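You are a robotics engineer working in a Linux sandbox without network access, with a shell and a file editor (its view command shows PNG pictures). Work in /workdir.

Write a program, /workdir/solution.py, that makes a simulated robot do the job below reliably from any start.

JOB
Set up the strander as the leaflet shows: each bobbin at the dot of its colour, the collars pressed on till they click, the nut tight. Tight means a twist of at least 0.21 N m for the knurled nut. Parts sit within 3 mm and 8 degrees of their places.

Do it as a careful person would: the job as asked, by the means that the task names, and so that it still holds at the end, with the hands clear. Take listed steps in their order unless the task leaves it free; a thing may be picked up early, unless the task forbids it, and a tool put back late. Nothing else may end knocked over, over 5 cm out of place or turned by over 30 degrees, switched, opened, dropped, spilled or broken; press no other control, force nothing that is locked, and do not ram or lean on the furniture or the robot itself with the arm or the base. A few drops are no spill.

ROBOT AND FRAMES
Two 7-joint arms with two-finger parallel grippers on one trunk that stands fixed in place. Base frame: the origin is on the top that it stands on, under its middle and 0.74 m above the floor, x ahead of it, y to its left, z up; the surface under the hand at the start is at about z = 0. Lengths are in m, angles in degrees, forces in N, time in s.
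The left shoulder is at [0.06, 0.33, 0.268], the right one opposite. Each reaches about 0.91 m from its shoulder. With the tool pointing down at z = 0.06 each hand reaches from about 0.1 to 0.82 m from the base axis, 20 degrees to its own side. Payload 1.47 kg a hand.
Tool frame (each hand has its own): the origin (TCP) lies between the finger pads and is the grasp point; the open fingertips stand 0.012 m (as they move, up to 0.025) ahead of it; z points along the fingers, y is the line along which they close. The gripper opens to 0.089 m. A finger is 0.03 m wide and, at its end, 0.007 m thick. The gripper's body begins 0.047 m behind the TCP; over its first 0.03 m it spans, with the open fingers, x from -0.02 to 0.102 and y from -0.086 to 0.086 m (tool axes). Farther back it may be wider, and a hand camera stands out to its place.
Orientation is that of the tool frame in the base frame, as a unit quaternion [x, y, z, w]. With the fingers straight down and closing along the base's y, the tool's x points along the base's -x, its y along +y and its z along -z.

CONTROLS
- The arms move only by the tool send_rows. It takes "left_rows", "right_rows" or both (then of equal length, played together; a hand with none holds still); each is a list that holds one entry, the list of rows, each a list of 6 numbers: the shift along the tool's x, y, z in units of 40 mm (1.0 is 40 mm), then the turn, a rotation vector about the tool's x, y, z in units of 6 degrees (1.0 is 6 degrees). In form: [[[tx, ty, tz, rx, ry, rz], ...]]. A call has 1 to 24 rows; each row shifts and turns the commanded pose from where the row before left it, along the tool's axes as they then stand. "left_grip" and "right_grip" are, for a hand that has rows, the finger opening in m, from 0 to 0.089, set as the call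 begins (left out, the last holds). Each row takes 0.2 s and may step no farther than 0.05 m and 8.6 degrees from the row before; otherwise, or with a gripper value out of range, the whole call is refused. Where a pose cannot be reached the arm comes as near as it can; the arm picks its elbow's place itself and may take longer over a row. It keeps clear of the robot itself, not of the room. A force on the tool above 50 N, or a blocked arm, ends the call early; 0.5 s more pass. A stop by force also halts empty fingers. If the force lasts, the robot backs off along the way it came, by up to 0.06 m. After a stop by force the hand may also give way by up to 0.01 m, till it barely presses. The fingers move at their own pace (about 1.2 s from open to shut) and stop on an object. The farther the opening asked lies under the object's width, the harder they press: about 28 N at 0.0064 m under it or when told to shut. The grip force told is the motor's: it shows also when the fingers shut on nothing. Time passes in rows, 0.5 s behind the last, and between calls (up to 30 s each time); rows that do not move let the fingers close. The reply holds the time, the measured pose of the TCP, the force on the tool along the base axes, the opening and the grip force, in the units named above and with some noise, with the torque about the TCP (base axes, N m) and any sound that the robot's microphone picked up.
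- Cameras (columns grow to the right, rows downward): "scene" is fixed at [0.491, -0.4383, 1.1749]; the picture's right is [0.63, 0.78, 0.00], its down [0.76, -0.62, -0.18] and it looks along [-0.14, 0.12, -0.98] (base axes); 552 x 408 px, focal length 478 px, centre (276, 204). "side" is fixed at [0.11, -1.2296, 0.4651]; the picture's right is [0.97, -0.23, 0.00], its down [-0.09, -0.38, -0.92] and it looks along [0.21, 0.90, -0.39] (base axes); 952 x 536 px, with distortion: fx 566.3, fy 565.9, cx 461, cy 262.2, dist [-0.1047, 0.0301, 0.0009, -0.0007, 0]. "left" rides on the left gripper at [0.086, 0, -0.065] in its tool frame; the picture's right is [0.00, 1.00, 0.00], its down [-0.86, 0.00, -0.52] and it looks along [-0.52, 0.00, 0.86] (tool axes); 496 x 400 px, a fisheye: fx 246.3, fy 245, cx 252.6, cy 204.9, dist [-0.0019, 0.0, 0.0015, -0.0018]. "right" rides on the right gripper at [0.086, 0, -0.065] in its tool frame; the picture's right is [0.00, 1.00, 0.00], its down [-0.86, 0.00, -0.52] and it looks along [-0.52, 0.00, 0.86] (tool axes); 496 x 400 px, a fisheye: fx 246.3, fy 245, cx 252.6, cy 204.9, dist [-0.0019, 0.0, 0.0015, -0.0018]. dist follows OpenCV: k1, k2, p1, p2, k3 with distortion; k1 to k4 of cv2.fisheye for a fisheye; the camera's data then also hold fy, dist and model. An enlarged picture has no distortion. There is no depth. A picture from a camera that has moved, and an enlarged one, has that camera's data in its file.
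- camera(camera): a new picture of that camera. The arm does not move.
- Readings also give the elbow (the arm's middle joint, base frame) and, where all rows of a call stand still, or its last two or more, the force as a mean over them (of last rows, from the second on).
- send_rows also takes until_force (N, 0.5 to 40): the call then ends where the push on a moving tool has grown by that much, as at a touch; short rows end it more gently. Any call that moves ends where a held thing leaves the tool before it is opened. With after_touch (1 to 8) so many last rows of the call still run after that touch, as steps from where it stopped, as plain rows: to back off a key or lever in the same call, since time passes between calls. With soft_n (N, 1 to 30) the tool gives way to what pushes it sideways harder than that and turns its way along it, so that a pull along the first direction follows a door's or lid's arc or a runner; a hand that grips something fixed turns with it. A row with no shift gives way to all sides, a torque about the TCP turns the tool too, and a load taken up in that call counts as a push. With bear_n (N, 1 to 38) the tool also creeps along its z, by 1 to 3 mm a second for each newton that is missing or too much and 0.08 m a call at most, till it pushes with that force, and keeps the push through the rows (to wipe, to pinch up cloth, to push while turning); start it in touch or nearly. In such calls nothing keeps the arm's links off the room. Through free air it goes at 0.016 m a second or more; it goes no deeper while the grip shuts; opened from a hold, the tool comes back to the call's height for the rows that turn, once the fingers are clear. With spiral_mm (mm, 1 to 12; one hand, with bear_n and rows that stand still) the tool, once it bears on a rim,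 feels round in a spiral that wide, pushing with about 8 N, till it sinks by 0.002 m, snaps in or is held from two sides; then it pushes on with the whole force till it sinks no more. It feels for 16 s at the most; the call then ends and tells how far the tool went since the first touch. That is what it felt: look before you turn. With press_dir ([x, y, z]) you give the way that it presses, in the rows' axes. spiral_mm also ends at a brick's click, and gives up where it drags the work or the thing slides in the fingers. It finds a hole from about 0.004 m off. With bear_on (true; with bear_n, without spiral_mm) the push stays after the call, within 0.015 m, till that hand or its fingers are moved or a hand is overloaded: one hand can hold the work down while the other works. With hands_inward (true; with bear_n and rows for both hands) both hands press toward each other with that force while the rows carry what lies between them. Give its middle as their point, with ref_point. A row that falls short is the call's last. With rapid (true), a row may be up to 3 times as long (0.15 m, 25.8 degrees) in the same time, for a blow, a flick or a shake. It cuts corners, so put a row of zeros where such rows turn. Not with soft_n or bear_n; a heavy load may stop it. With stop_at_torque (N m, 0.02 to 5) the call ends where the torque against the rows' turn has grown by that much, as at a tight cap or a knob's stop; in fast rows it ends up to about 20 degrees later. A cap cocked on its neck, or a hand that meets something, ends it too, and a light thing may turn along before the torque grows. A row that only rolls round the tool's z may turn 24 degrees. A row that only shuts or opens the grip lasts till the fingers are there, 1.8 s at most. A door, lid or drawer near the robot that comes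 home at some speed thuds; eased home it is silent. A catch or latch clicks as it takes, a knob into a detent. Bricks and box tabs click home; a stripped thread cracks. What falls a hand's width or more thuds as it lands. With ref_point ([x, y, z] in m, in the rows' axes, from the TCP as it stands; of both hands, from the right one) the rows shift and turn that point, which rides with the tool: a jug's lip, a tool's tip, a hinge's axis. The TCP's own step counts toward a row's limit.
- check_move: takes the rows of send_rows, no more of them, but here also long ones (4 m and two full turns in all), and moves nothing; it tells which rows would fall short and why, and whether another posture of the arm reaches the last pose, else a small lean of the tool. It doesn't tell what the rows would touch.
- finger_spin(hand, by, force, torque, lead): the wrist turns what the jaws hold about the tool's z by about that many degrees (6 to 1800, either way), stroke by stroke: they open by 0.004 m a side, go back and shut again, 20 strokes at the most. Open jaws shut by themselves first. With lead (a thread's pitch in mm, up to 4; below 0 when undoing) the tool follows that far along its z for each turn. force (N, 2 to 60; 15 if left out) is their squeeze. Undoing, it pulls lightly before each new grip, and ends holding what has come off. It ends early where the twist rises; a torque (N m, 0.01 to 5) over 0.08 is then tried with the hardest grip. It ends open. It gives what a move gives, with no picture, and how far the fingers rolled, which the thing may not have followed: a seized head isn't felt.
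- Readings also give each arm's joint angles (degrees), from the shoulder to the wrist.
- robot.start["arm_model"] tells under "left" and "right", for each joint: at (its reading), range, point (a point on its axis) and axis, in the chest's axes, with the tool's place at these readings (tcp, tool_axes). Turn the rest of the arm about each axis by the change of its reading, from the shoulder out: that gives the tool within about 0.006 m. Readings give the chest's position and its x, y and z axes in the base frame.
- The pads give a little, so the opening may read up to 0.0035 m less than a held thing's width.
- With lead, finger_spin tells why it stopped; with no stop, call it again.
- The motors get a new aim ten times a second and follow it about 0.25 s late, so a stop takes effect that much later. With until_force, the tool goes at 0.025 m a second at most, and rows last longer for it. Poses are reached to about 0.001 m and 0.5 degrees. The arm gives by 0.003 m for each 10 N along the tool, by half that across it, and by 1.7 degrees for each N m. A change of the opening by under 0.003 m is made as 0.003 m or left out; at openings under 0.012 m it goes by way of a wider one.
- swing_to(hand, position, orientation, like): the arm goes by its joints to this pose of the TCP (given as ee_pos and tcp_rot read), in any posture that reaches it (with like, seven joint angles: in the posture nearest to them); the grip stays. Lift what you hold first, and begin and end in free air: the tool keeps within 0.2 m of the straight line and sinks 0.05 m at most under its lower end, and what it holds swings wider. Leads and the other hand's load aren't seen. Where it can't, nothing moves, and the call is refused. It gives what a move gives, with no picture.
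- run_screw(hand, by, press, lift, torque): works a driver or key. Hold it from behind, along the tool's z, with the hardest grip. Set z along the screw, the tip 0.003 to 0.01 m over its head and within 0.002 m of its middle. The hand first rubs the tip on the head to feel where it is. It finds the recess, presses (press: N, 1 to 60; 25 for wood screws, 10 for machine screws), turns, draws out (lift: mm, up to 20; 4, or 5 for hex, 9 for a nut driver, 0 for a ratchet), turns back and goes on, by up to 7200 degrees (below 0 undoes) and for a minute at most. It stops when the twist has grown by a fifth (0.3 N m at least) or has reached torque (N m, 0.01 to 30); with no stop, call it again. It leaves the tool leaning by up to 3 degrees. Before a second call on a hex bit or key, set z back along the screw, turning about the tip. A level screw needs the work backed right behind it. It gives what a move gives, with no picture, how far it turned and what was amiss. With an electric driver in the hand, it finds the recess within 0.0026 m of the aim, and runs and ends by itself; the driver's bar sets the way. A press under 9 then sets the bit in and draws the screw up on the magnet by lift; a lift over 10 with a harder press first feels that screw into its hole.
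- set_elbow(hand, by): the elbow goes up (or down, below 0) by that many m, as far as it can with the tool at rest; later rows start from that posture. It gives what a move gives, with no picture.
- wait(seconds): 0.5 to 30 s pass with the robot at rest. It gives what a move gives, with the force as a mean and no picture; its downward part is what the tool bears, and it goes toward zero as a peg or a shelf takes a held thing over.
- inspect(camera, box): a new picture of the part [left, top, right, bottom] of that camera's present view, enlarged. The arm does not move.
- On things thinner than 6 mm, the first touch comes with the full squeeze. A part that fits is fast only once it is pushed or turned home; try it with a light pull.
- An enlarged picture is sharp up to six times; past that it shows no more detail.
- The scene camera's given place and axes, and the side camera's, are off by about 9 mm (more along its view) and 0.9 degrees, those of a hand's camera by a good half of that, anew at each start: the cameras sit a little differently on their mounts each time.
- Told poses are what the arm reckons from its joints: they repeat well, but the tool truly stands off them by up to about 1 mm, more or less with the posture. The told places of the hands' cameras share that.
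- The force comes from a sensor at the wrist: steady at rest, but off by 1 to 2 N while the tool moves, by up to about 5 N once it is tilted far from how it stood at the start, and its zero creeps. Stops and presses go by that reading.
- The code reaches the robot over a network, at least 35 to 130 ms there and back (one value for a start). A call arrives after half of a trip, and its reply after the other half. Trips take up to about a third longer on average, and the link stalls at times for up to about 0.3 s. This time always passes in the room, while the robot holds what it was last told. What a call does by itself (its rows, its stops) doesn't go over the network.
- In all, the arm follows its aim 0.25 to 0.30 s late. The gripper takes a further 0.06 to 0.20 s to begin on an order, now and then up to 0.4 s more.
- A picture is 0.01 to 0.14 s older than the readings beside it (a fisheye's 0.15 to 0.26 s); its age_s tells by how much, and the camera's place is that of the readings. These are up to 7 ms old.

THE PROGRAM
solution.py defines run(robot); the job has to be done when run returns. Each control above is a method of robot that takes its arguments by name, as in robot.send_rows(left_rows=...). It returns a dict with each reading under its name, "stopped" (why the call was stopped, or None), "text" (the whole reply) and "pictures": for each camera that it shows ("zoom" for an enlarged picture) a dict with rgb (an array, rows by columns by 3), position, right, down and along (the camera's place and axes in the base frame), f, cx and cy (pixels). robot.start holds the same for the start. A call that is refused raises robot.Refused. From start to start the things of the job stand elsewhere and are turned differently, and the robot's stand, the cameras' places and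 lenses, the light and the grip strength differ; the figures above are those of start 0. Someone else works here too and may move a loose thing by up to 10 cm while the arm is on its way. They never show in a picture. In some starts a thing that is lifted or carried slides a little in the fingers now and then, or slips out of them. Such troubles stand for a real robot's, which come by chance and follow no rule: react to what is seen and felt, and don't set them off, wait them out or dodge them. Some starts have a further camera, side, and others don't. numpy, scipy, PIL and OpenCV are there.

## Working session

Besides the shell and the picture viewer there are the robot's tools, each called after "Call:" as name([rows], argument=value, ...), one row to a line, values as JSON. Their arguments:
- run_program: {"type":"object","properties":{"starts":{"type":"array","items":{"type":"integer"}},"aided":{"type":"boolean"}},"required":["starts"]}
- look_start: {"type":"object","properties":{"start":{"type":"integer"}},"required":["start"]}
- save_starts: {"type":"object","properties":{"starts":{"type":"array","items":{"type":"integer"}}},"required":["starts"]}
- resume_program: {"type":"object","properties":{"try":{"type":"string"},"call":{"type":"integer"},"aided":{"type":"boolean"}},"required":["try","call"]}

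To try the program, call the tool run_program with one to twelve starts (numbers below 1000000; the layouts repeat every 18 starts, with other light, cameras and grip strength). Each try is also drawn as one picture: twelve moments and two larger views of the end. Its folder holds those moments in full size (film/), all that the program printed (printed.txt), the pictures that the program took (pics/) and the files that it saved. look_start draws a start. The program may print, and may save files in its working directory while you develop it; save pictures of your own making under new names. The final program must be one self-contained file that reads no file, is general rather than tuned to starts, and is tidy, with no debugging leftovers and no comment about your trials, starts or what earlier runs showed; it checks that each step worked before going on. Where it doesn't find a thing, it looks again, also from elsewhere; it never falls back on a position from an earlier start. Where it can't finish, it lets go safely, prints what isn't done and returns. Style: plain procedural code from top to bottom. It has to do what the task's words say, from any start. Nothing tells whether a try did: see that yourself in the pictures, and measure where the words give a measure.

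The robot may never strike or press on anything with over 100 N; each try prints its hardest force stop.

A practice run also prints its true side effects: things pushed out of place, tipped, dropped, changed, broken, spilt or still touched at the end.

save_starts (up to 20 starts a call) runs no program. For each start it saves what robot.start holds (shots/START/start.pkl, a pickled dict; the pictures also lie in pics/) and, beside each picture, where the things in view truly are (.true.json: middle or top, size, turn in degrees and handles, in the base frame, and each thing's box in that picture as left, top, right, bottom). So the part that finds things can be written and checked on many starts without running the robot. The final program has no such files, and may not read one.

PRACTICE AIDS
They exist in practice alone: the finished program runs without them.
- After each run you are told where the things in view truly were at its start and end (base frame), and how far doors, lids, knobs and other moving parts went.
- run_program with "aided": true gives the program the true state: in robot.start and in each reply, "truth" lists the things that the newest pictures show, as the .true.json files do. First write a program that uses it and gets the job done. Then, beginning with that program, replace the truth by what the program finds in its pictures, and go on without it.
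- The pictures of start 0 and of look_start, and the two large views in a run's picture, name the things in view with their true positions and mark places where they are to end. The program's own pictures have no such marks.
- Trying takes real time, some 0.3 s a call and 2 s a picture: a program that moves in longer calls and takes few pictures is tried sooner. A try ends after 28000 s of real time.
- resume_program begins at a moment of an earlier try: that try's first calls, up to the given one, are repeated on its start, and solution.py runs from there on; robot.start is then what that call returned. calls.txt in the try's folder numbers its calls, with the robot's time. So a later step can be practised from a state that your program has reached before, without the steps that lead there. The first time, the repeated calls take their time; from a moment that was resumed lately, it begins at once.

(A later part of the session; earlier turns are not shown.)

View /workdir/pics/m.png

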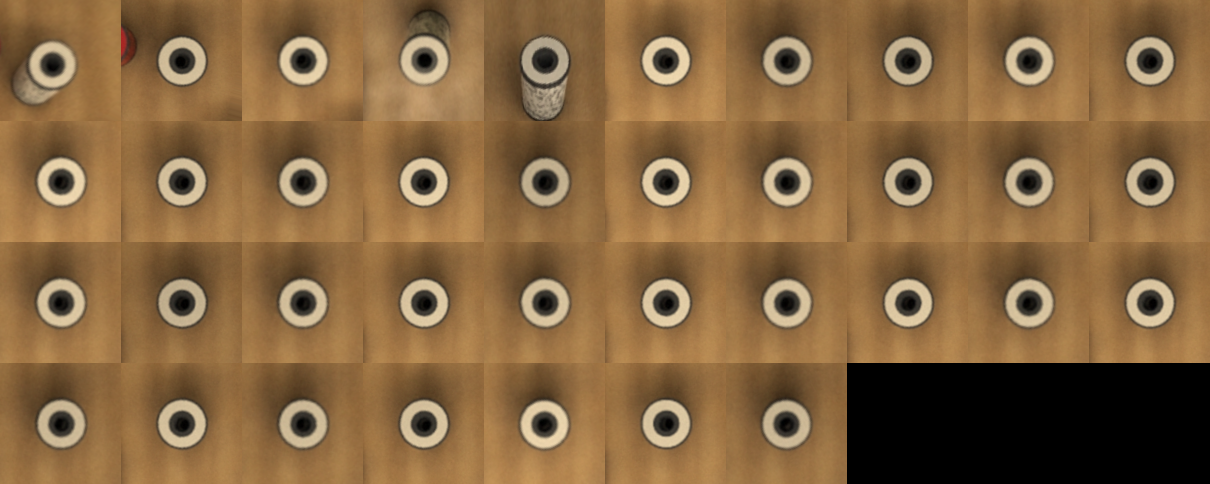

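```bash
cd /workdir; ls; wc -l src/*.py; cat src/a_head.py src/b_see.py
```

```text
dev
pics
runs
shots
solution.py
src
start0
tab.py
  154 src/a_head.py
  197 src/b_see.py
  324 src/c_room.py
  338 src/d_plan.py
  164 src/e_learn.py
  576 src/f_work.py
 1753 total
"""Set up the strander: bobbins, collars, lay plate, knurled nut, die bridge, closing die.

The hand cameras are calibrated on the strander's dots. Parts are found by colour and measured by
their outlines, on the bench, in the fingers and on their seats. Grasps and paths are chosen on a
height map of the bench.

Lengths are in m, angles in degrees. A stance is [x, y, z, heading, lean] of the tool: heading is
the bearing of its camera side, lean tips the fingers toward that side. A frame is (origin, axes).
"""
import contextlib
import itertools
from types import SimpleNamespace

import cv2
import numpy as np
from scipy.optimize import least_squares, linear_sum_assignment
from scipy.spatial.transform import Rotation

HANDS = ("left", "right")
UP = np.array([0.0, 0.0, 1.0])
STILL = [0.0] * 6

# The arms
UPPER_ARM, FOREARM, FOREARM_KINK, WRIST_OFFSET, TOOL_LENGTH = 0.2977, 0.351, 0.226, 0.076, 0.247
SHORTEST_SPANS, LONGEST_SPAN, LEAST_BEND, WIDEST_TWIST = (0.11, 0.17), 0.643, 0.15, 155
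CAMERA_AT = np.array([0.086, 0.0, -0.065])
SIDEWAYS_GIVE, PARKED_RADIUS, MOTOR_RADIUS = 0.0002, 0.145, 0.065
OVERHANG_RADIUS, SHOULDER_RADIUS, SHOULDER_Z = 0.078, 0.135, 0.17
CARRY_Z, PARK_Z, UPRIGHT_ARM_REACH = 0.062, 0.36, 0.472
BULGES = (0, -0.05, 0.05, -0.1, 0.1, -0.2, 0.2)
LEANS, STEEPEST_SEATING, RELAY_PRICE = (-42, -30, -20, -10, 0, 10, 20, 30, 42, 55), 20, 4
MOST_SETBACKS = 8
SIDE_LEANS = (-40, -32, -25, -10, 0, 10, 25, 50, 58, 65)

# Views of the dots, as the wrist's twist, distance, slant from the tool's axis and shift sideways
CALIBRATION_VIEWS = ((0, 0.36, 15, 0), (70, 0.24, 0, 0.09), (140, 0.2, 25, 0), (60, 0.33, 35, -0.08),
                     (-60, 0.3, 32, 0.08), (-135, 0.2, 22, 0), (-60, 0.24, 0, -0.09))

# The height maps
MAP_STEP, MAP_CELLS, MARGINS = 0.002, 1200, (0.002, 0.006, 0.02)

# The strander and the leaflet
DISC_RADIUS, DISC_Z, DOT_RING, SPINDLE_RING, POST_OFFSET = 0.12, 0.038, 0.046, 0.0875, 0.138
BASE_HALF, BASE_Z = (0.159, 0.069), 0.012
BOARD_WIDTH, BOARD_RUN, BOARD_RISE, BOARD_FOOT = 0.42, 0.149, 0.26, 0.185
THREAD_PITCH_MM, THREAD_TRAVEL, NUT_TORQUE = 1.25, 0.0075, 0.32

# The parts. width: between the pads; tips: fingertips over the part's foot; entry and seat: the foot's height where it
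# meets the strander and where it rests; rims: (radius, height) of the circles seen from above; barrels: (radius, from
# height, to height) of what is seen from the side, from the foot up.
KINDS = {
    "bobbin": SimpleNamespace(
        radius=0.026, height=0.050, width=0.052, tips=0.018, entry=0.105, seat=0.040, symmetry=24,
        rims=[(0.0133, 0.05), (0.0233, 0.05)],
        barrels=[(0.026, 0.0, 0.003), (0.0247, 0.003, 0.047), (0.026, 0.047, 0.05)]),
    "collar": SimpleNamespace(
        radius=0.012, height=0.016, width=0.024, tips=0.004, entry=0.105, seat=0.091, symmetry=24,
        rims=[(0.0047, 0.016), (0.011, 0.016), (0.012, 0.015)], barrels=[(0.012, 0.0, 0.016)]),
    "plate": SimpleNamespace(
        radius=0.046, height=0.018, width=0.029, tips=0.008, entry=0.163, seat=0.125, symmetry=6,
        rims=[(0.015, 0.018), (0.046, 0.005)], barrels=[(0.046, 0.0, 0.005)]),
    "nut": SimpleNamespace(
        radius=0.014, height=0.021, width=0.028, tips=0.007, entry=0.163, seat=0.1505, symmetry=24,
        rims=[(0.0046, 0.021), (0.0131, 0.021), (0.014, 0.02)], barrels=[(0.012, 0.0, 0.008), (0.014, 0.008, 0.021)]),
    "bridge": SimpleNamespace(
        radius=0.021, height=0.015, width=0.042, tips=0.003, entry=0.207, seat=0.185, symmetry=2,
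        rims=[(0.01235, 0.015)], barrels=[]),
    "die": SimpleNamespace(
        radius=0.012, height=0.021, width=0.024, tips=0.011, entry=0.200, seat=0.192, symmetry=24,
        rims=[(0.0059, 0.0205), (0.0107, 0.021), (0.012, 0.0195)], barrels=[(0.012, 0.0, 0.021)]),
}
BRIDGE_HALF_LENGTH, EYELET_RING = 0.15, 0.036
UPRIGHT, LYING, UPSIDE_DOWN = 0, 90, 180

# Colours in a picture that is balanced on the bench's wood
COLOURS = {
    "wood": (160, 120, 75), "paper": (228, 212, 188), "base": (30, 95, 135), "disc": (147, 133, 116),
    "collar": (211, 102, 44), "plate": (163, 37, 33), "nut": (142, 107, 43), "bridge": (219, 154, 35),
    "die": (147, 133, 116), "red": (178, 51, 47), "blue": (58, 82, 143), "yellow": (228, 173, 40),
    "green": (62, 134, 69), "brown": (114, 72, 51), "white": (232, 215, 191),
}
BOBBIN_COLOURS = ("red", "blue", "yellow", "green", "brown", "white")

job = SimpleNamespace()


class Setback(Exception):
    """A step did not work out."""


# ---------------------------------------------------------------- geometry

def wrap(angle, period=360):
    return (angle + period / 2) % period - period / 2


def bearing(vector):
    return np.degrees(np.arctan2(vector[..., 1], vector[..., 0]))


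def level(angle):
    """Level unit vectors at these bearings."""
    angle = np.radians(angle)
    return np.stack([np.cos(angle), np.sin(angle), np.zeros_like(angle)], -1)


def yawed(angle):
    """Upright axes whose x has this bearing."""
    x = level(angle)
    return np.stack([x, np.cross(UP, x), np.broadcast_to(UP, x.shape)], -1)


def tool_axes(heading, lean):
    ahead, lean = level(heading), np.radians(lean)[..., None]
    x = ahead * np.cos(lean) + UP * np.sin(lean)
    z = ahead * np.sin(lean) - UP * np.cos(lean)
    return np.stack([x, np.cross(z, x), z], -1)


def frame_of(stance):
    return stance[..., :3], tool_axes(stance[..., 3], stance[..., 4])


def stance_of(frame):
    position, axes = frame
    lean = np.degrees(np.arctan2(axes[2, 0], -axes[2, 2]))
    return np.r_[position, bearing(axes[:, 1]) + 90, lean]


def placed(points, frame):
    """Points given in a frame, or in each of many, in the base frame."""
    origin, axes = frame
    return origin[..., None, :] + points @ np.swapaxes(axes, -1, -2)


def length(vectors):
    return np.linalg.norm(vectors, axis=-1)


def square_to(axis, vector):
    """The unit vector along the part of a vector that is square to a unit axis."""
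    vector = vector - axis * (axis * vector).sum(-1, keepdims=True)
    return vector / length(vector)[..., None]


def apart(a, b):
    """Level distance."""
    return length(np.asarray(a)[..., :2] - np.asarray(b)[..., :2])


def grid(*ranges):
    return np.stack(np.meshgrid(*ranges, indexing="ij"), -1).reshape(-1, len(ranges)).astype(float)


# ---------------------------------------------------------------- pictures

def as_view(camera, picture):
    """A picture with its colours balanced and its camera's place corrected."""
    u, _, vt = np.linalg.svd(np.column_stack([picture["right"], picture["down"], picture["along"]]))
    view = SimpleNamespace(
        camera=camera, told=(np.asarray(picture["position"], float), u @ vt),
        focal=np.array([picture["f"], picture.get("fy", picture["f"])]),
        centre=np.array([picture["cx"], picture["cy"]]),
        fisheye=picture["dist"] if picture.get("model") == "fisheye" else None,
        image=np.asarray(picture["rgb"], np.float32) * job.gain.get(camera, np.float32(1)))
    return mounted(view, job.mount.get(camera, np.zeros(6)))


def mounted(view, mount):
    position, axes = view.told
    view.position = position + axes @ mount[:3]
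    view.axes = axes @ Rotation.from_rotvec(mount[3:]).as_matrix()
    return view


def project(view, points):
    rays = (points - view.position) @ view.axes
    if view.fisheye is None:
        scale = 1 / np.maximum(rays[..., 2], 1e-4)
    else:
        off_axis = np.hypot(rays[..., 0], rays[..., 1]) + 1e-9
        angle = np.arctan2(off_axis, rays[..., 2])
        bent = angle * np.polyval([*view.fisheye[::-1], 1], np.minimum(angle, 1.3) ** 2)
        scale = bent / off_axis
    return view.centre + view.focal * rays[..., :2] * scale[..., None]


def sample(image, pixels):
    pixels = pixels.astype(np.float32)
    return cv2.remap(image, pixels[..., 0], pixels[..., 1], cv2.INTER_LINEAR, borderMode=cv2.BORDER_REPLICATE)


def in_sight(view, points, pixels):
    """Which points lie in the picture and, for a hand camera, clear of its fingers and rim."""
    rows, columns = view.image.shape[:2]
    inside = (pixels > 1).all(-1) & (pixels < (columns - 2, rows - 2)).all(-1)
    if view.camera in HANDS:
        rays = (points - view.position) @ view.axes
        inside &= (rays[..., 1] < 0.13 * rays[..., 2]) & (rays[..., 2] > 0.55 * length(rays))
    return inside


def flatten(view, centre, z, half, step):
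    """The level plane at this height as the view shows it: image, points and what is in sight."""
    ticks = np.arange(-half, half + step / 2, step)
    points = np.stack(np.broadcast_arrays(centre[0] + ticks, centre[1] + ticks[:, None], z), -1)
    pixels = project(view, points)
    return sample(view.image, pixels), points, in_sight(view, points, pixels)


def tint(colours):
    """Colours as a point of the colour wheel, which glare leaves alone, and the white that is in them."""
    red, green, blue = np.moveaxis(np.asarray(colours, np.float32), -1, 0)
    return np.stack([red - (green + blue) / 2, 0.866 * (green - blue), np.minimum(np.minimum(red, green), blue)], -1)


def lightness(tints):
    return np.hypot(tints[..., 0], tints[..., 1]) + tints[..., 2]


def likeness(tints, colour, slack=1.0):
    """From 0 to 1, how much each pixel looks like this colour."""
    x, y, white = tint(COLOURS[colour])
    strength = np.hypot(x, y)
    paler = (strength - (tints[..., 0] * x + tints[..., 1] * y) / strength) / (6 + 0.2 * strength)
    off_hue = (tints[..., 1] * x - tints[..., 0] * y) / strength / (3.5 + 0.025 * strength)
    return np.exp(-0.5 * (paler ** 2 + off_hue ** 2 + ((tints[..., 2] - white - 15) / 55) ** 2) / slack ** 2)


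def oddness(image, seen, window):
    """From 0 to 1, how much each pixel's hue stands out from the ground round it, be that in light or in shade."""
    hues = np.log(image + 8)
    hues = np.uint8(np.clip(128 + 100 * (hues - hues.mean(-1, keepdims=True)), 0, 255))
    hues[~seen] = np.median(hues[seen], 0) if seen.any() else 0
    return np.clip(length(np.float32(hues) - cv2.medianBlur(hues, window)) / 15 - 0.5, 0, 1) * seen


def zone_mean(values, zone):
    return cv2.filter2D(values.astype(np.float32), -1, (zone / zone.sum()).astype(np.float32))


def ring(inner, outer, step):
    ticks = np.arange(-np.ceil(outer / step), np.ceil(outer / step) + 1) * step
    radius = np.hypot(ticks, ticks[:, None])
    return (radius >= inner) & (radius <= outer)


def balance(camera, picture):
    """The gain that gives the bench, the warmest of the large surfaces, its usual colour in this camera."""
    image, _, seen = flatten(as_view(camera, picture), (0.3, picture["position"][1] / 2), 0.0, 0.4, 0.008)
    colours = image[seen & (image.max(-1) > 40)]
    if len(colours) < 500:
        raise Setback(f"the {camera} camera does not see the bench")
    hues = -np.diff(np.log(colours + 1))
    wood = np.argsort(-hues.sum(1))[len(hues) // 12:len(hues) // 4]
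    for _ in range(2):
        wood = length(hues - np.median(hues[wood], 0)) < 0.14
    return np.float32(COLOURS["wood"] / np.median(colours[wood], 0))


def best_guess(score, start, spread, rounds=12):
    """Maximise score(guesses, progress) by drawing guesses ever closer round the best ones."""
    random = np.random.default_rng(0)
    mean, shape = np.array(start, float), np.diag(np.square(spread))
    count = 60 + 12 * np.count_nonzero(spread) ** 2
    for progress in np.linspace(0, 1, rounds):
        guesses = random.multivariate_normal(mean, shape, count * (4 if progress == 0 else 1))
        guesses[0] = mean
        best = guesses[np.argsort(-score(guesses, progress))[:count // 10]]
        mean = best.mean(0)
        shape = 1.3 * np.cov(best.T) + 0.08 * shape
    return mean


def circle(radius, z, bearings, centre=0.0):
    """Points of a circle, each with its tangent."""
    return np.stack([centre + radius * level(bearings) + z * UP, level(bearings + 90)], 1)


def segment(start, end, count):
    """Points of a straight line, each with its tangent."""
    span = np.subtract(end, start)
    return np.stack([np.linspace(start, end, count), np.tile(span / length(span), (count, 1))], 1)


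def outline(kind, toward):
    """The edges of an upright part that a camera at this bearing in the part's frame sees."""
    shape, around = KINDS[kind], np.arange(0, 360, 7.5)
    edges = [circle(radius, z, around) for radius, z in shape.rims]
    if kind == "bridge":
        flanks = np.r_[np.arange(45, 136, 7.5), np.arange(225, 316, 7.5)]
        edges.append(circle(shape.radius, shape.height, flanks))
        for end, side in itertools.product((-1, 1), (-0.012, 0.012)):
            edges.append(segment((0.022 * end, side, shape.height), (0.14 * end, side, shape.height), 24))
    else:
        edges.append(circle(shape.barrels[0][0], 0.0, toward + np.arange(-55, 56, 5)))
    if kind == "plate":
        edges += [circle(0.0043, 0.006, around[::4], EYELET_RING * level(angle)) for angle in range(0, 360, 60)]
    return np.concatenate(edges)


def whole_outline(kind, eye):
    """The edges of a round part, whichever way up it is, as seen from this point of its own frame."""
    shape, toward, around = KINDS[kind], bearing(eye), np.arange(0, 360, 15)
    edges, slant = [], (eye[2] - shape.height / 2) / length(eye)
    for radius, z in shape.rims[:2] if abs(slant) > 0.25 else []:
        underside = (min(radius, shape.barrels[0][0]), shape.height - z)
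        edges.append(circle(*((radius, z) if slant > 0 else underside), around))
    for radius, low, high in shape.barrels:
        half = np.degrees(np.arccos(min(radius / length(eye[:2]), 0.9)))
        edges += [circle(radius, z, toward + np.linspace(-half, half, 18)) for z in (low, high)]
        for flank in radius * level(toward + np.array([-half, half])):
            edges.append(segment(flank + low * UP, flank + high * UP, int(24 * (high - low) / shape.height) + 2))
    return np.concatenate(edges)


def steps_across(view, edges, frames, blur, reach):
    """How much the picture changes across each point of these edges, for each frame."""
    on_edge = project(view, placed(edges[:, 0], frames))
    along = project(view, placed(edges[:, 0] + 1e-4 * edges[:, 1], frames)) - on_edge
    across = along[..., ::-1] * (1, -1) * (reach / length(along))[..., None]
    image = cv2.GaussianBlur(view.image, (0, 0), blur)
    return length(sample(image, on_edge + across) - sample(image, on_edge - across))


def fit_outline(view, edges, frames_for, start, spread, pull=0.0):
    """The parameters that lay these edges on the picture's, and the share of edges that was found.

    frames_for turns rows of parameters into frames; pull draws the parameters toward start.
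    """
    points = placed(edges[:, 0], frames_for(np.array([start], float)))[0]
    pixels = project(view, points)
    edges = edges[(pixels > 3).all(-1) & (pixels < np.array(view.image.shape[1::-1]) - 4).all(-1)]
    if len(edges) < 12:
        return np.array(start, float), 0.0
    coarsest = max(1.0, 0.3 * spread[0] * view.focal[0] / length(points.mean(0) - view.position))

    def score(guesses, progress):
        blur = coarsest ** max(0.0, 1 - 1.4 * progress)
        drift = (((guesses - start) / np.maximum(spread, 1e-6)) ** 2).sum(1)
        return np.log1p(steps_across(view, edges, frames_for(guesses), blur, blur) / 8).mean(1) - pull * drift

    best = best_guess(score, start, spread)
    return best, float((steps_across(view, edges, frames_for(best[None]), 1, 1) > 7).mean())


def upright_frames(guesses):
    """Frames for rows of [x, y, z, yaw]."""
    return guesses[:, :3], yawed(guesses[:, 3])
```

```bash
cd /workdir; cat src/c_room.py
```

```text
# ---------------------------------------------------------------- what stands on the bench

def column(centre, radius, top):
    """An upright body, as its ground plan and its height."""
    return centre[:2] + radius * level(np.arange(0, 360, 10))[:, :2], top


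def block(centre, yaw, along, across, top):
    corners = np.array([[along[i], across[j], 0] for i, j in ((0, 0), (1, 0), (1, 1), (0, 1))])
    return centre[:2] + (corners @ yawed(yaw).T)[:, :2], top


def spindle(number):
    return job.strander.centre + SPINDLE_RING * level(job.strander.yaw + 30 + 60 * number)


def part_frames(part, places=None):
    """The part's own frame, or what it would be at rows of [x, y, z, yaw]."""
    shape, places = KINDS[part.kind], np.r_[part.foot, part.yaw] if places is None else places
    axes = yawed(places[..., 3]) @ Rotation.from_euler("y", part.pitch, degrees=True).as_matrix()
    middle = places[..., :3] + UP * stature(part) / 2
    return middle - axes[..., 2] * shape.height / 2, axes


def stature(part):
    return 2 * KINDS[part.kind].radius if part.pitch == LYING else KINDS[part.kind].height


def part_bodies(part):
    shape, z = KINDS[part.kind], part.foot[2]
    if part.pitch == LYING:
        ends, sides = np.outer((shape.height / 2, shape.radius), (-1, 1))
        return [block(part.foot, part.yaw, ends, sides, z + stature(part))]
    if part.kind == "plate":
        return [column(part.foot, shape.radius, z + 0.007), column(part.foot, 0.015, z + shape.height)]
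    bodies = [column(part.foot, shape.radius, z + shape.height)]
    if part.kind == "bridge":
        ends = (-BRIDGE_HALF_LENGTH, BRIDGE_HALF_LENGTH)
        bodies.append(block(part.foot, part.yaw, ends, (-0.012, 0.012), z + shape.height))
    return bodies


def floor_at(points):
    """The height of the flat ground under these points: the disc, the strander's base or the bench."""
    local = np.abs((points - job.strander.centre) @ yawed(job.strander.yaw))[..., :2]
    return np.select([length(local) < DISC_RADIUS, (local < BASE_HALF).all(-1)], [DISC_Z, BASE_Z], 0.0)


def fixed_bodies():
    """The strander with what is on it, the leaflet, and the robot's feet."""
    centre, yaw = job.strander.centre, job.strander.yaw
    bodies = [block(centre, yaw, *np.outer(BASE_HALF, (-1, 1)), BASE_Z), column(centre, DISC_RADIUS, DISC_Z),
              column(centre, 0.012, 0.125), column(centre, 0.008, 0.163)]
    bolts = placed(grid((-0.145, 0.145), (-0.055, 0.055), [0]), (centre, yawed(yaw)))
    bodies += [column(bolt, 0.006, 0.018) for bolt in bolts]
    bodies += [column(spindle(number), 0.006, 0.105) for number in range(6)]
    bodies += [column(centre + side * POST_OFFSET * level(yaw), 0.008, 0.207) for side in (-1, 1)]
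    for part in job.seated:
        bodies += part_bodies(part)
    foot, facing, sides = job.leaflet.foot, job.leaflet.yaw, (-BOARD_WIDTH / 2, BOARD_WIDTH / 2)
    for share in np.arange(0, 1, 1 / 16):
        depth = (share * BOARD_RUN - 0.003, BOARD_FOOT)
        bodies.append(block(foot, facing, depth, sides, (share + 1 / 16) * BOARD_RISE))
    for shoulder in job.shoulder.values():
        bodies += [column(shoulder, 0.066, 0.015), column(shoulder, 0.052, 0.33)]
    return bodies + [column(np.zeros(3), 0.052, 0.06), block(np.zeros(3), 0, (-0.12, 0.05), (-0.03, 0.03), 0.12),
                     column(np.array([-0.04, 0]), 0.03, 2.0)]


def hide(seen, view, points, bodies, margin=0.004):
    """Clear in the mask of a flattened view what these bodies cover."""
    corner, step, z = points[0, 0, :2], points[0, 1, 0] - points[0, 0, 0], points[0, 0, 2]
    covered = np.zeros(seen.shape, np.uint8)
    for plan, top in bodies:
        if top > z:
            stretch = (view.position[2] - z) / max(view.position[2] - top, 0.02)
            plan = np.r_[plan, view.position[:2] + (plan - view.position[:2]) * stretch]
        elif top < z - 0.012:
            continue
        cv2.fillConvexPoly(covered, cv2.convexHull(np.int32((plan - corner) / step + 0.5)), 1)
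    seen &= cv2.dilate(covered, np.uint8(ring(0, margin, step))) == 0


# ---------------------------------------------------------------- finding things

def strander_in(view):
    """(score, centre, yaw) of the best match for a grey disc between two blue wings."""
    step = 0.004
    image, points, seen = flatten(view, (0.4, 0.0), 0.03, 0.6, step)
    tints = tint(image)
    grey = zone_mean(likeness(tints, "disc", 1.5) * seen, ring(0, 0.115, step))
    blue = likeness(tints, "base", 2) * seen
    beyond = ring(0.125, 0.18, step)
    offsets = grid(*[(np.arange(len(beyond)) - len(beyond) // 2) * step] * 2)[:, ::-1]
    best = (0.0, None, None)
    for yaw in range(0, 180, 4):
        wings = (np.abs(offsets @ yawed(yaw)[:2, :2]) < (0.16, 0.07)).all(1).reshape(beyond.shape) & beyond
        score = grey * zone_mean(blue, wings)
        if score.max() > best[0]:
            best = (float(score.max()), points.reshape(-1, 3)[score.argmax()] * (1, 1, 0), yaw)
    return best


def dot_places(centre, yaw):
    return centre + DOT_RING * level(yaw + 30 + 60 * np.arange(6)) + DISC_Z * UP


def dots_in(view):
    """The dots that this view shows, as (number, pixel, colour)."""
    around = np.arange(0, 360, 10)
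    one_dot = np.concatenate([circle(radius, 0, around) for radius in (0.0102, 0.0114)])
    disc = np.concatenate([circle(0.0105, DISC_Z, around[::2], place * (1, 1, 0)) for place in dot_places(0, 0)]
                          + [circle(DISC_RADIUS, DISC_Z, around)])
    start = np.r_[job.strander.centre, job.strander.yaw]
    rough, _ = fit_outline(view, disc, upright_frames, start, (0.008, 0.008, 0.004, 2))
    dots = []
    for number, place in enumerate(dot_places(rough[:3], rough[3])):
        fine, share = fit_outline(view, one_dot, upright_frames, np.r_[place, 0], (0.001, 0.001, 0.0005, 0))
        image, _, seen = flatten(view, fine, fine[2], 0.005, 0.001)
        if share > 0.9 and seen.all():
            dots.append((number, project(view, fine[:3]), np.median(image.reshape(-1, 3), 0)))
    return dots


def find_leaflet(views):
    """Fit the leaning board, which stands along one side of the strander, to the paper; tell if it fits."""
    def on_board(sideways, upward):
        return np.array([(share * BOARD_RUN, y, share * BOARD_RISE + 0.003) for y, share in grid(sideways, upward)])

    edge = BOARD_WIDTH / 2
    across, rising = np.linspace(-edge + 0.01, edge - 0.01, 14), np.linspace(0.03, 0.9, 7)
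    inside = np.r_[on_board(across, [0.02, 0.06]), on_board([-edge + 0.005, edge - 0.005], rising),
                   on_board(across[1::3], rising[1:])]
    outside = np.r_[on_board([-edge - 0.008, edge + 0.008], rising), grid([-0.008, -0.02], across, [0])]
    points = np.r_[inside, outside]
    weights = np.r_[np.ones(len(inside)), np.full(len(outside), -1.5)]
    papers = [likeness(tint(view.image), "paper") for view in views]

    def score(guesses, progress):
        places = placed(points, (guesses * (1, 1, 0), yawed(guesses[:, 2])))
        total = 0.0
        for view, paper in zip(views, papers):
            pixels = project(view, places)
            found = sample(cv2.GaussianBlur(paper, (0, 0), 4 - 3 * progress), pixels)
            total = total + ((found - 0.25) * in_sight(view, places, pixels)) @ weights
        return total

    sides = job.strander.yaw + np.array([90, -90])
    guesses = [best_guess(score, np.r_[(job.strander.centre + 0.2 * level(side))[:2], side], (0.04, 0.04, 8))
               for side in sides]
    scores = score(np.array(guesses), 1.0)
    x, y, yaw = guesses[scores.argmax()]
    job.leaflet = SimpleNamespace(foot=np.array([x, y, 0.0]), yaw=yaw)
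    job.wall_yaw = sides[scores.argmax()]
    return scores.max() > 8


def note_bench(view):
    """Add the bare wood in this view to the map of the bench."""
    image, points, seen = flatten(view, (0.4, 0.0), 0.0, 1.0, 0.01)
    wood = np.uint8(seen & (likeness(tint(image), "wood", 1.3) > 0.4))
    job.bench_points = points
    job.bench = job.bench | cv2.morphologyEx(wood, cv2.MORPH_OPEN, np.ones((3, 3), np.uint8))


def on_bench(points):
    """Which points lie over the bench and clear of its edges."""
    whole = cv2.morphologyEx(job.bench, cv2.MORPH_CLOSE, np.uint8(ring(0, 0.05, 0.01)))
    cells = np.clip(np.int32((points - job.bench_points[0, 0]) / 0.01 + 0.5), 0, len(whole) - 1)
    return cv2.erode(whole, np.uint8(ring(0, 0.02, 0.01)))[cells[..., 1], cells[..., 0]] > 0


def wall_body():
    """The wall stands behind the leaflet, where the bench ends."""
    centre, backward = job.strander.centre, level(job.wall_yaw)
    plan, _ = block(job.leaflet.foot, job.leaflet.yaw, (0, BOARD_FOOT), (-BOARD_WIDTH / 2, BOARD_WIDTH / 2), 0)
    behind = ((plan - centre[:2]) @ backward[:2]).max()
    bench = (job.bench_points[job.bench > 0] - centre) @ backward
    while np.count_nonzero(np.abs(bench - behind - 0.015) < 0.005) > 12:
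        behind += 0.005
    return block(centre, job.wall_yaw, (behind, 2.0), (-2.0, 2.0), 2.0)


def new_part(kind, foot, yaw=0.0, colour=None, pitch=UPRIGHT):
    """A part: foot is the point under its middle, and the top of a lying one points along its yaw."""
    return SimpleNamespace(kind=kind, colour=colour, foot=np.array(foot, float), yaw=float(yaw), pitch=pitch,
                           place=None, setbacks=0)


def name_of(part):
    return f"{part.colour} {part.kind}" if part.colour else part.kind


def is_round(part):
    return KINDS[part.kind].symmetry == 24


def same_place(part, another):
    return part.kind == another.kind and apart(part.foot, another.foot) < 1.8 * KINDS[part.kind].radius


def peaks(score, points, least, spacing):
    """The points where the score is highest in its surroundings, the best first."""
    score = score.copy()
    while score.max() > least:
        point = points.reshape(-1, 3)[score.argmax()]
        score[apart(points, point) < spacing] = 0
        yield point


def parts_in(view, centre, half):
    """The upright loose parts in a square of the bench, and a test for whether a part has left its place."""
    step, bodies, found = 0.0015, fixed_bodies(), []
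    layers = {}
    for z in (0.05, 0.018):
        image, points, seen = flatten(view, centre, z, half, step)
        hide(seen, view, points, bodies)
        seen &= apart(points, view.position) < 1.25 * (view.position[2] - z)
        layers[z] = (tint(image), points, seen)

    tints, points, seen = layers[0.05]
    core = zone_mean(np.clip((115 - lightness(tints)) / 30, 0, 1) * seen, ring(0, 0.011, step))
    for colour in BOBBIN_COLOURS:
        face = zone_mean(likeness(tints, colour, 1.3) * seen, ring(0.0155, 0.0215, step))
        for point in peaks(face * core, points, 0.55, 0.05):
            found.append(new_part("bobbin", point * (1, 1, 0), colour=colour))

    tints, points, seen = layers[0.018]
    free = seen.copy()
    hide(free, view, points, [body for part in found for body in part_bodies(part)], 0.002)
    yellow = free & (likeness(tints, "bridge", 1.3) > 0.3)
    light = np.log(lightness(tints) + 10)
    boss = ring(0.014, 0.02, step)
    hole = zone_mean(light, boss) - zone_mean(light, ring(0, 0.01, step))
    for point in peaks(zone_mean(yellow, boss) ** 2 * np.tanh(hole / 0.2), points, 0.5, 0.16):
        bar = points[yellow & (np.abs(apart(points, point) - 0.06) < 0.03)] - point
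        along = level(2 * bearing(bar)).sum(0)
        if length(along) * step ** 2 > 0.0012:
            found.append(new_part("bridge", point * (1, 1, 0), bearing(along) / 2))
    for point in peaks(zone_mean(likeness(tints, "plate", 1.3) * free, ring(0.017, 0.042, step)), points, 0.45, 0.09):
        found.append(new_part("plate", (point + (point - view.position) * 0.013 / view.position[2]) * (1, 1, 0)))
    hide(free, view, points, [body for part in found for body in part_bodies(part)], 0.002)
    wood = zone_mean(likeness(tints, "wood", 2), ring(0.018, 0.026, step))
    orange, brass = likeness(tints, "collar", 1.3), likeness(tints, "nut")
    steel = np.maximum(likeness(tints, "die", 1.3), np.clip((tints[..., 2] - 150) / 30, 0, 1))
    for kind, colour, contrast in (("collar", orange, 0.3), ("nut", brass, 0.4), ("die", steel, 1.0)):
        face = ring(0.0065, KINDS[kind].radius - 0.0015, step)
        hole = zone_mean(light, face) - zone_mean(light, ring(0, 0.003, step))
        score = zone_mean(colour * free, face) * np.tanh(hole / contrast) * np.clip(wood / 0.35, 0, 1)
        found += [new_part(kind, point * (1, 1, 0)) for point in peaks(score, points, 0.4, 0.022)]

    def is_gone(part):
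        tints, points, seen = layers[0.05 if part.kind == "bobbin" else 0.018]
        radius, shown = KINDS[part.kind].radius, seen if part.kind == "bobbin" else free
        under = apart(points, part.foot) < radius
        moved = any(name_of(new) == name_of(part) and apart(new.foot, part.foot) < 0.13 for new in found)
        if np.count_nonzero(under & shown) * step ** 2 < 2.9 * radius ** 2:
            return moved and part.kind != "collar"
        return moved or np.ptp(np.log(lightness(tints[under]) + 10)) < 0.5

    return found, is_gone


def fit_part(view, part, spread):
    """[x, y, z, yaw] of an upright part near where it is expected, and the share of its edges that shows."""
    yaw = part.yaw
    if part.kind == "plate":
        image, points, _ = flatten(view, part.foot, part.foot[2] + 0.006, 0.042, 0.001)
        eyelets = (np.abs(apart(points, part.foot) - EYELET_RING) < 0.005) * np.maximum(tint(image)[..., 2] - 110, 0)
        yaw = bearing((eyelets[..., None] * level(6 * bearing(points - part.foot))).sum((0, 1))) / 6
    edges = outline(part.kind, bearing(view.position - part.foot) - yaw)
    spread = (*spread, {"plate": 2, "bridge": 1}.get(part.kind, 0))
    return fit_outline(view, edges, upright_frames, np.r_[part.foot, yaw], spread)


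def fit_pose(view, part, spread):
    """How sharply a round part's edges show, and the part, moved to fit the picture the same way up."""
    origin, axes = part_frames(part)
    edges, start = whole_outline(part.kind, (view.position - origin) @ axes), np.r_[part.foot, part.yaw]
    spread = (spread, spread, 0, 5000 * spread * (part.pitch == LYING))
    fit, _ = fit_outline(view, edges, lambda places: part_frames(part, places), start, spread, 0.02)
    narrow, wide = (steps_across(view, edges, part_frames(part, fit[None]), 1, reach) for reach in (1, 4))
    grain = np.median(length(cv2.GaussianBlur(view.image[2:] - view.image[:-2], (0, 0), 1)))
    sureness = np.tanh(np.maximum(narrow - wide / 4 - grain, 0) / 5).mean()
    return sureness, new_part(part.kind, fit[:3], fit[3], part.colour, part.pitch)


def pose_in(view, part):
    """How sure it is, and how a round part stands or lies near where it is thought to be.

    Only the nut shows which end is its top; any other part is taken to point the way that it was thought to.
    """
    radius, step = KINDS[part.kind].radius, 0.001
    image, points, _ = flatten(view, part.foot, part.foot[2] + radius, radius + 0.018, step)
    odd = zone_mean(oddness(image, np.ones(image.shape[:2], bool), 255), ring(0, 1.2 * radius, step))
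    odd[apart(points, part.foot) > 0.009] = -1
    middle = np.r_[points[odd >= odd.max() - 0.02].mean(0)[:2], part.foot[2]]
    poses = [(0, UPRIGHT if part.pitch == LYING else part.pitch)]
    poses += [(part.yaw + turn, LYING) for turn in range(-90, 90, 30)]
    if part.kind == "nut":
        poses += [(yaw + 180, UPSIDE_DOWN - pitch) for yaw, pitch in poses]
    rough = [fit_pose(view, new_part(part.kind, foot, yaw, part.colour, pitch), 0.002)
             for foot in (part.foot, middle) for yaw, pitch in poses]
    return max((fit_pose(view, guess, 0.0006) for _, guess in rough), key=lambda fit: fit[0])


def strays_in(view, centre, wanted):
    """Patches of a part's colour that nothing known explains, on the bench or on the strander, the likeliest first.

    Each is told as a part that has toppled away from the centre.
    """
    radius, step, scores, places = KINDS[wanted.kind].radius, 0.002, [], []
    colour, patch = wanted.colour or wanted.kind, ring(0, radius, step)
    bodies = fixed_bodies() + [body for part in job.loose for body in part_bodies(part)]
    for floor in (0.0, BASE_Z, DISC_Z):
        image, points, seen = flatten(view, centre, floor + radius, 0.22, step)
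        hide(seen, view, points, [body for body in bodies if floor < body[1] < 1], 0.003)
        seen &= (floor_at(points) == floor) & (on_bench(points) | (floor > 0))
        odd = oddness(image, seen, 3 * len(patch))
        tinged = zone_mean(odd * likeness(tint(image), colour, 2), patch)
        scores.append(zone_mean(odd, patch) * np.clip(tinged / 0.2, 0, 1 + tinged))
        places.append(points - radius * UP)
    return [new_part(wanted.kind, foot, bearing(foot - centre), wanted.colour, LYING)
            for foot in peaks(np.array(scores), np.array(places), 0.45, 2.5 * radius)]
```

```bash
cd /workdir; cat src/e_learn.py
```

```text
# ---------------------------------------------------------------- getting to know the bench

def get_bearings():
    """Find the strander, the leaflet and the wall roughly, turning the hands in place if need be."""
    cameras, pictures = ("scene", *HANDS), job.robot.start["pictures"]
    job.gain = {camera: balance(camera, pictures[camera]) for camera in cameras}
    views = [as_view(camera, pictures[camera]) for camera in cameras]
    for hand in HANDS:
        job.aim[hand] = position, axes = tool(hand)
        job.lens[hand] = lens = as_view(hand, pictures[hand])
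        lens.on_tool = (axes.T @ (lens.told[0] - position), axes.T @ lens.told[1])
    for twist in (90, 0, -90, None):
        score, centre, yaw = max(map(strander_in, views), key=lambda match: match[0])
        job.strander = SimpleNamespace(centre=centre, yaw=yaw, shift={})
        if score > 0.17 and find_leaflet(views):
            break
        if twist is None:
            raise Setback("the strander and its leaflet are not in sight")
        for hand in HANDS:
            start = stance_of(job.aim[hand])
            azimuth = bearing(start[:3] - job.shoulder[hand])
            twists = np.linspace(wrap(start[3] - azimuth), twist, 12)
            glide(hand, np.array([[*start[:3], azimuth + step, 0] for step in twists]))
        views += [take_picture(camera) for camera in cameras]
    for view in views:
        note_bench(view)
    job.wall = wall_body()
    job.overviews = views


def calibrate(hand):
    """Look at the dots from several sides: that tells where they are and how the camera sits on the hand."""
    strander, sightings, first = job.strander, [], not job.strander.shift
    azimuth = bearing(strander.centre - job.shoulder[hand])

    def misses(guess):
        places = dot_places(np.r_[guess[:2], 0], guess[2])
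        seen = [(project(mounted(view, guess[3:]), places[number]) - pixel) * length(places[number] - view.position)
                / view.focal[0] / 0.0003 for view, number, pixel, _ in sightings]
        return np.r_[np.ravel(seen), (guess - expected) / leeway]

    for twist, distance, slant, sideways in CALIBRATION_VIEWS:
        maps = height_maps(hand)
        stances = look_stances(strander.centre + DISC_Z * UP, distance, slant)
        stances[:, :3] += sideways * level(stances[:, 3] + 90)
        twists = wrap(stances[:, 3] - azimuth)
        costs = look_costs(hand, stances, maps) + np.abs(twists - twist) / 20
        try:
            go_to_best(hand, stances, costs, 0, maps)
        except Setback:
            continue
        if not sightings:
            job.overviews.append(take_picture(hand))
            if first:
                _, strander.centre, yaw = strander_in(job.overviews[-1])
                strander.yaw += wrap(yaw - strander.yaw, 180)
            expected = np.r_[strander.centre[:2], strander.yaw, np.zeros(6)]
            leeway = np.r_[(0.02, 0.02, 5) if first else (0.001, 0.001, 0.2), [0.005] * 3, [0.01] * 3]
        view = close_up(hand, strander.centre + DISC_Z * UP, 0.075 if sightings else 0.14)
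        sightings += [(view, *dot) for dot in dots_in(view)]
        guess = least_squares(misses, expected, loss="soft_l1", x_scale=leeway).x
        job.mount[hand] = guess[3:]
        if first:
            strander.centre, strander.yaw = np.r_[guess[:2], 0], guess[2]
        strander.shift[hand] = np.r_[guess[:2], 0] - strander.centre
    if len(sightings) < 6:
        raise Setback(f"the {hand} camera does not make out the dots")
    job.dots += [(number, colour) for _, number, _, colour in sightings]


def spindles_by_colour():
    """The number of the spindle beside each colour's dot."""
    misses = np.zeros((6, 6))
    for number, colour in job.dots:
        misses[:, number] += length((tint([COLOURS[name] for name in BOBBIN_COLOURS]) - tint(colour)) * (1, 1, 0.1))
    counts = np.bincount([number for number, _ in job.dots], minlength=6)
    if np.count_nonzero(counts) < 5:
        raise Setback("the dots' colours cannot be made out")
    return dict(zip(BOBBIN_COLOURS, linear_sum_assignment(misses / np.maximum(counts, 1))[1]))


def note_parts(view, centre):
    """Bring the list of loose parts up to date, most exactly round a point of the bench."""
    note_bench(view)
    found, is_gone = parts_in(view, centre, 0.33)
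    toppled = [part for part in job.loose if part.pitch]
    found = [part for part in found if not any(same_place(part, lying) for lying in toppled)]
    for part in found:
        if apart(part.foot, centre) < 0.1:
            fit, _ = fit_part(view, part, (0.002, 0.002, 0))
            part.foot, part.yaw = fit[:3], fit[3]
    job.loose = found + [part for part in job.loose if part.pitch or not (
        any(same_place(part, new) for new in found) or is_gone(part))]


def like(part):
    """The loose parts of the same kind and colour."""
    return [listed for listed in job.loose if name_of(listed) == name_of(part)]


def strike_off(part):
    job.loose = [listed for listed in job.loose if listed is not part]


def take_stock():
    """Go over the first pictures again, now that the hand cameras are calibrated."""
    views = [mounted(view, job.mount[view.camera]) for view in job.overviews if view.camera in HANDS]
    find_leaflet(job.overviews)
    for view in views:
        note_parts(view, view.position + 0.15 * view.axes[:, 2])
    job.wall = wall_body()


def hover(point, hands, distance, heading=None, slant=15):
    """Aim the camera of the hand that can do it best down at a point; tell which hand."""
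    options = []
    for hand in hands:
        maps = height_maps(hand)
        stances = np.r_[look_stances(point, distance, slant), look_stances(point, distance + 0.08, slant)]
        costs = look_costs(hand, stances, maps, heading) + (hand in job.parked) + np.repeat([0, 1], len(stances) // 2)
        options.append((costs.min(), hand, stances, costs, maps))
    _, hand, stances, costs, maps = min(options, key=lambda option: option[0])
    park(other(hand))
    unwind(hand)
    go_to_best(hand, stances, costs, 0, maps)
    return hand


def look_at(point, hands, distance, heading=None):
    view = take_picture(hover(point, hands, distance, heading))
    note_parts(view, point)
    return view


def examine(part):
    """List how a round part stands or lies, looking from as many sides as it takes; None if that stays unclear."""
    middle, radius = part.foot + KINDS[part.kind].radius * UP, KINDS[part.kind].radius + 0.022
    for turn in (0, 75, 135, 210):
        hand = hover(middle, HANDS, 0.22, part.yaw + turn, 30)
        sureness, seen = pose_in(close_up(hand, middle, radius), part)
        if sureness > 0.51:
            job.loose = [listed for listed in job.loose if not same_place(listed, seen)] + [seen]
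            return seen
        if sureness < 0.17:
            break
    return None


def search(wanted, point):
    """Look round a point of the bench for a part and, if no further one stands there, for one that has fallen over."""
    known = len(like(wanted))
    view = look_at(point, HANDS, 0.34, 137 * wanted.setbacks if wanted.setbacks else None)
    strays = strays_in(view, point, wanted) if is_round(wanted) and len(like(wanted)) <= known else []
    for stray in strays[:3]:
        if examine(stray):
            return


def lookouts():
    """Points from which to search the bench, those near the strander first."""
    centre, backward = job.strander.centre, yawed(job.wall_yaw)
    points = centre + grid([-0.4, -0.15, 0.12], [-0.8, -0.52, -0.25, 0, 0.25, 0.52, 0.8], [0]) @ backward.T
    points = points[points[:, 0] > -0.05]
    return points[np.argsort(np.abs(apart(points, centre) - 0.25))]
```

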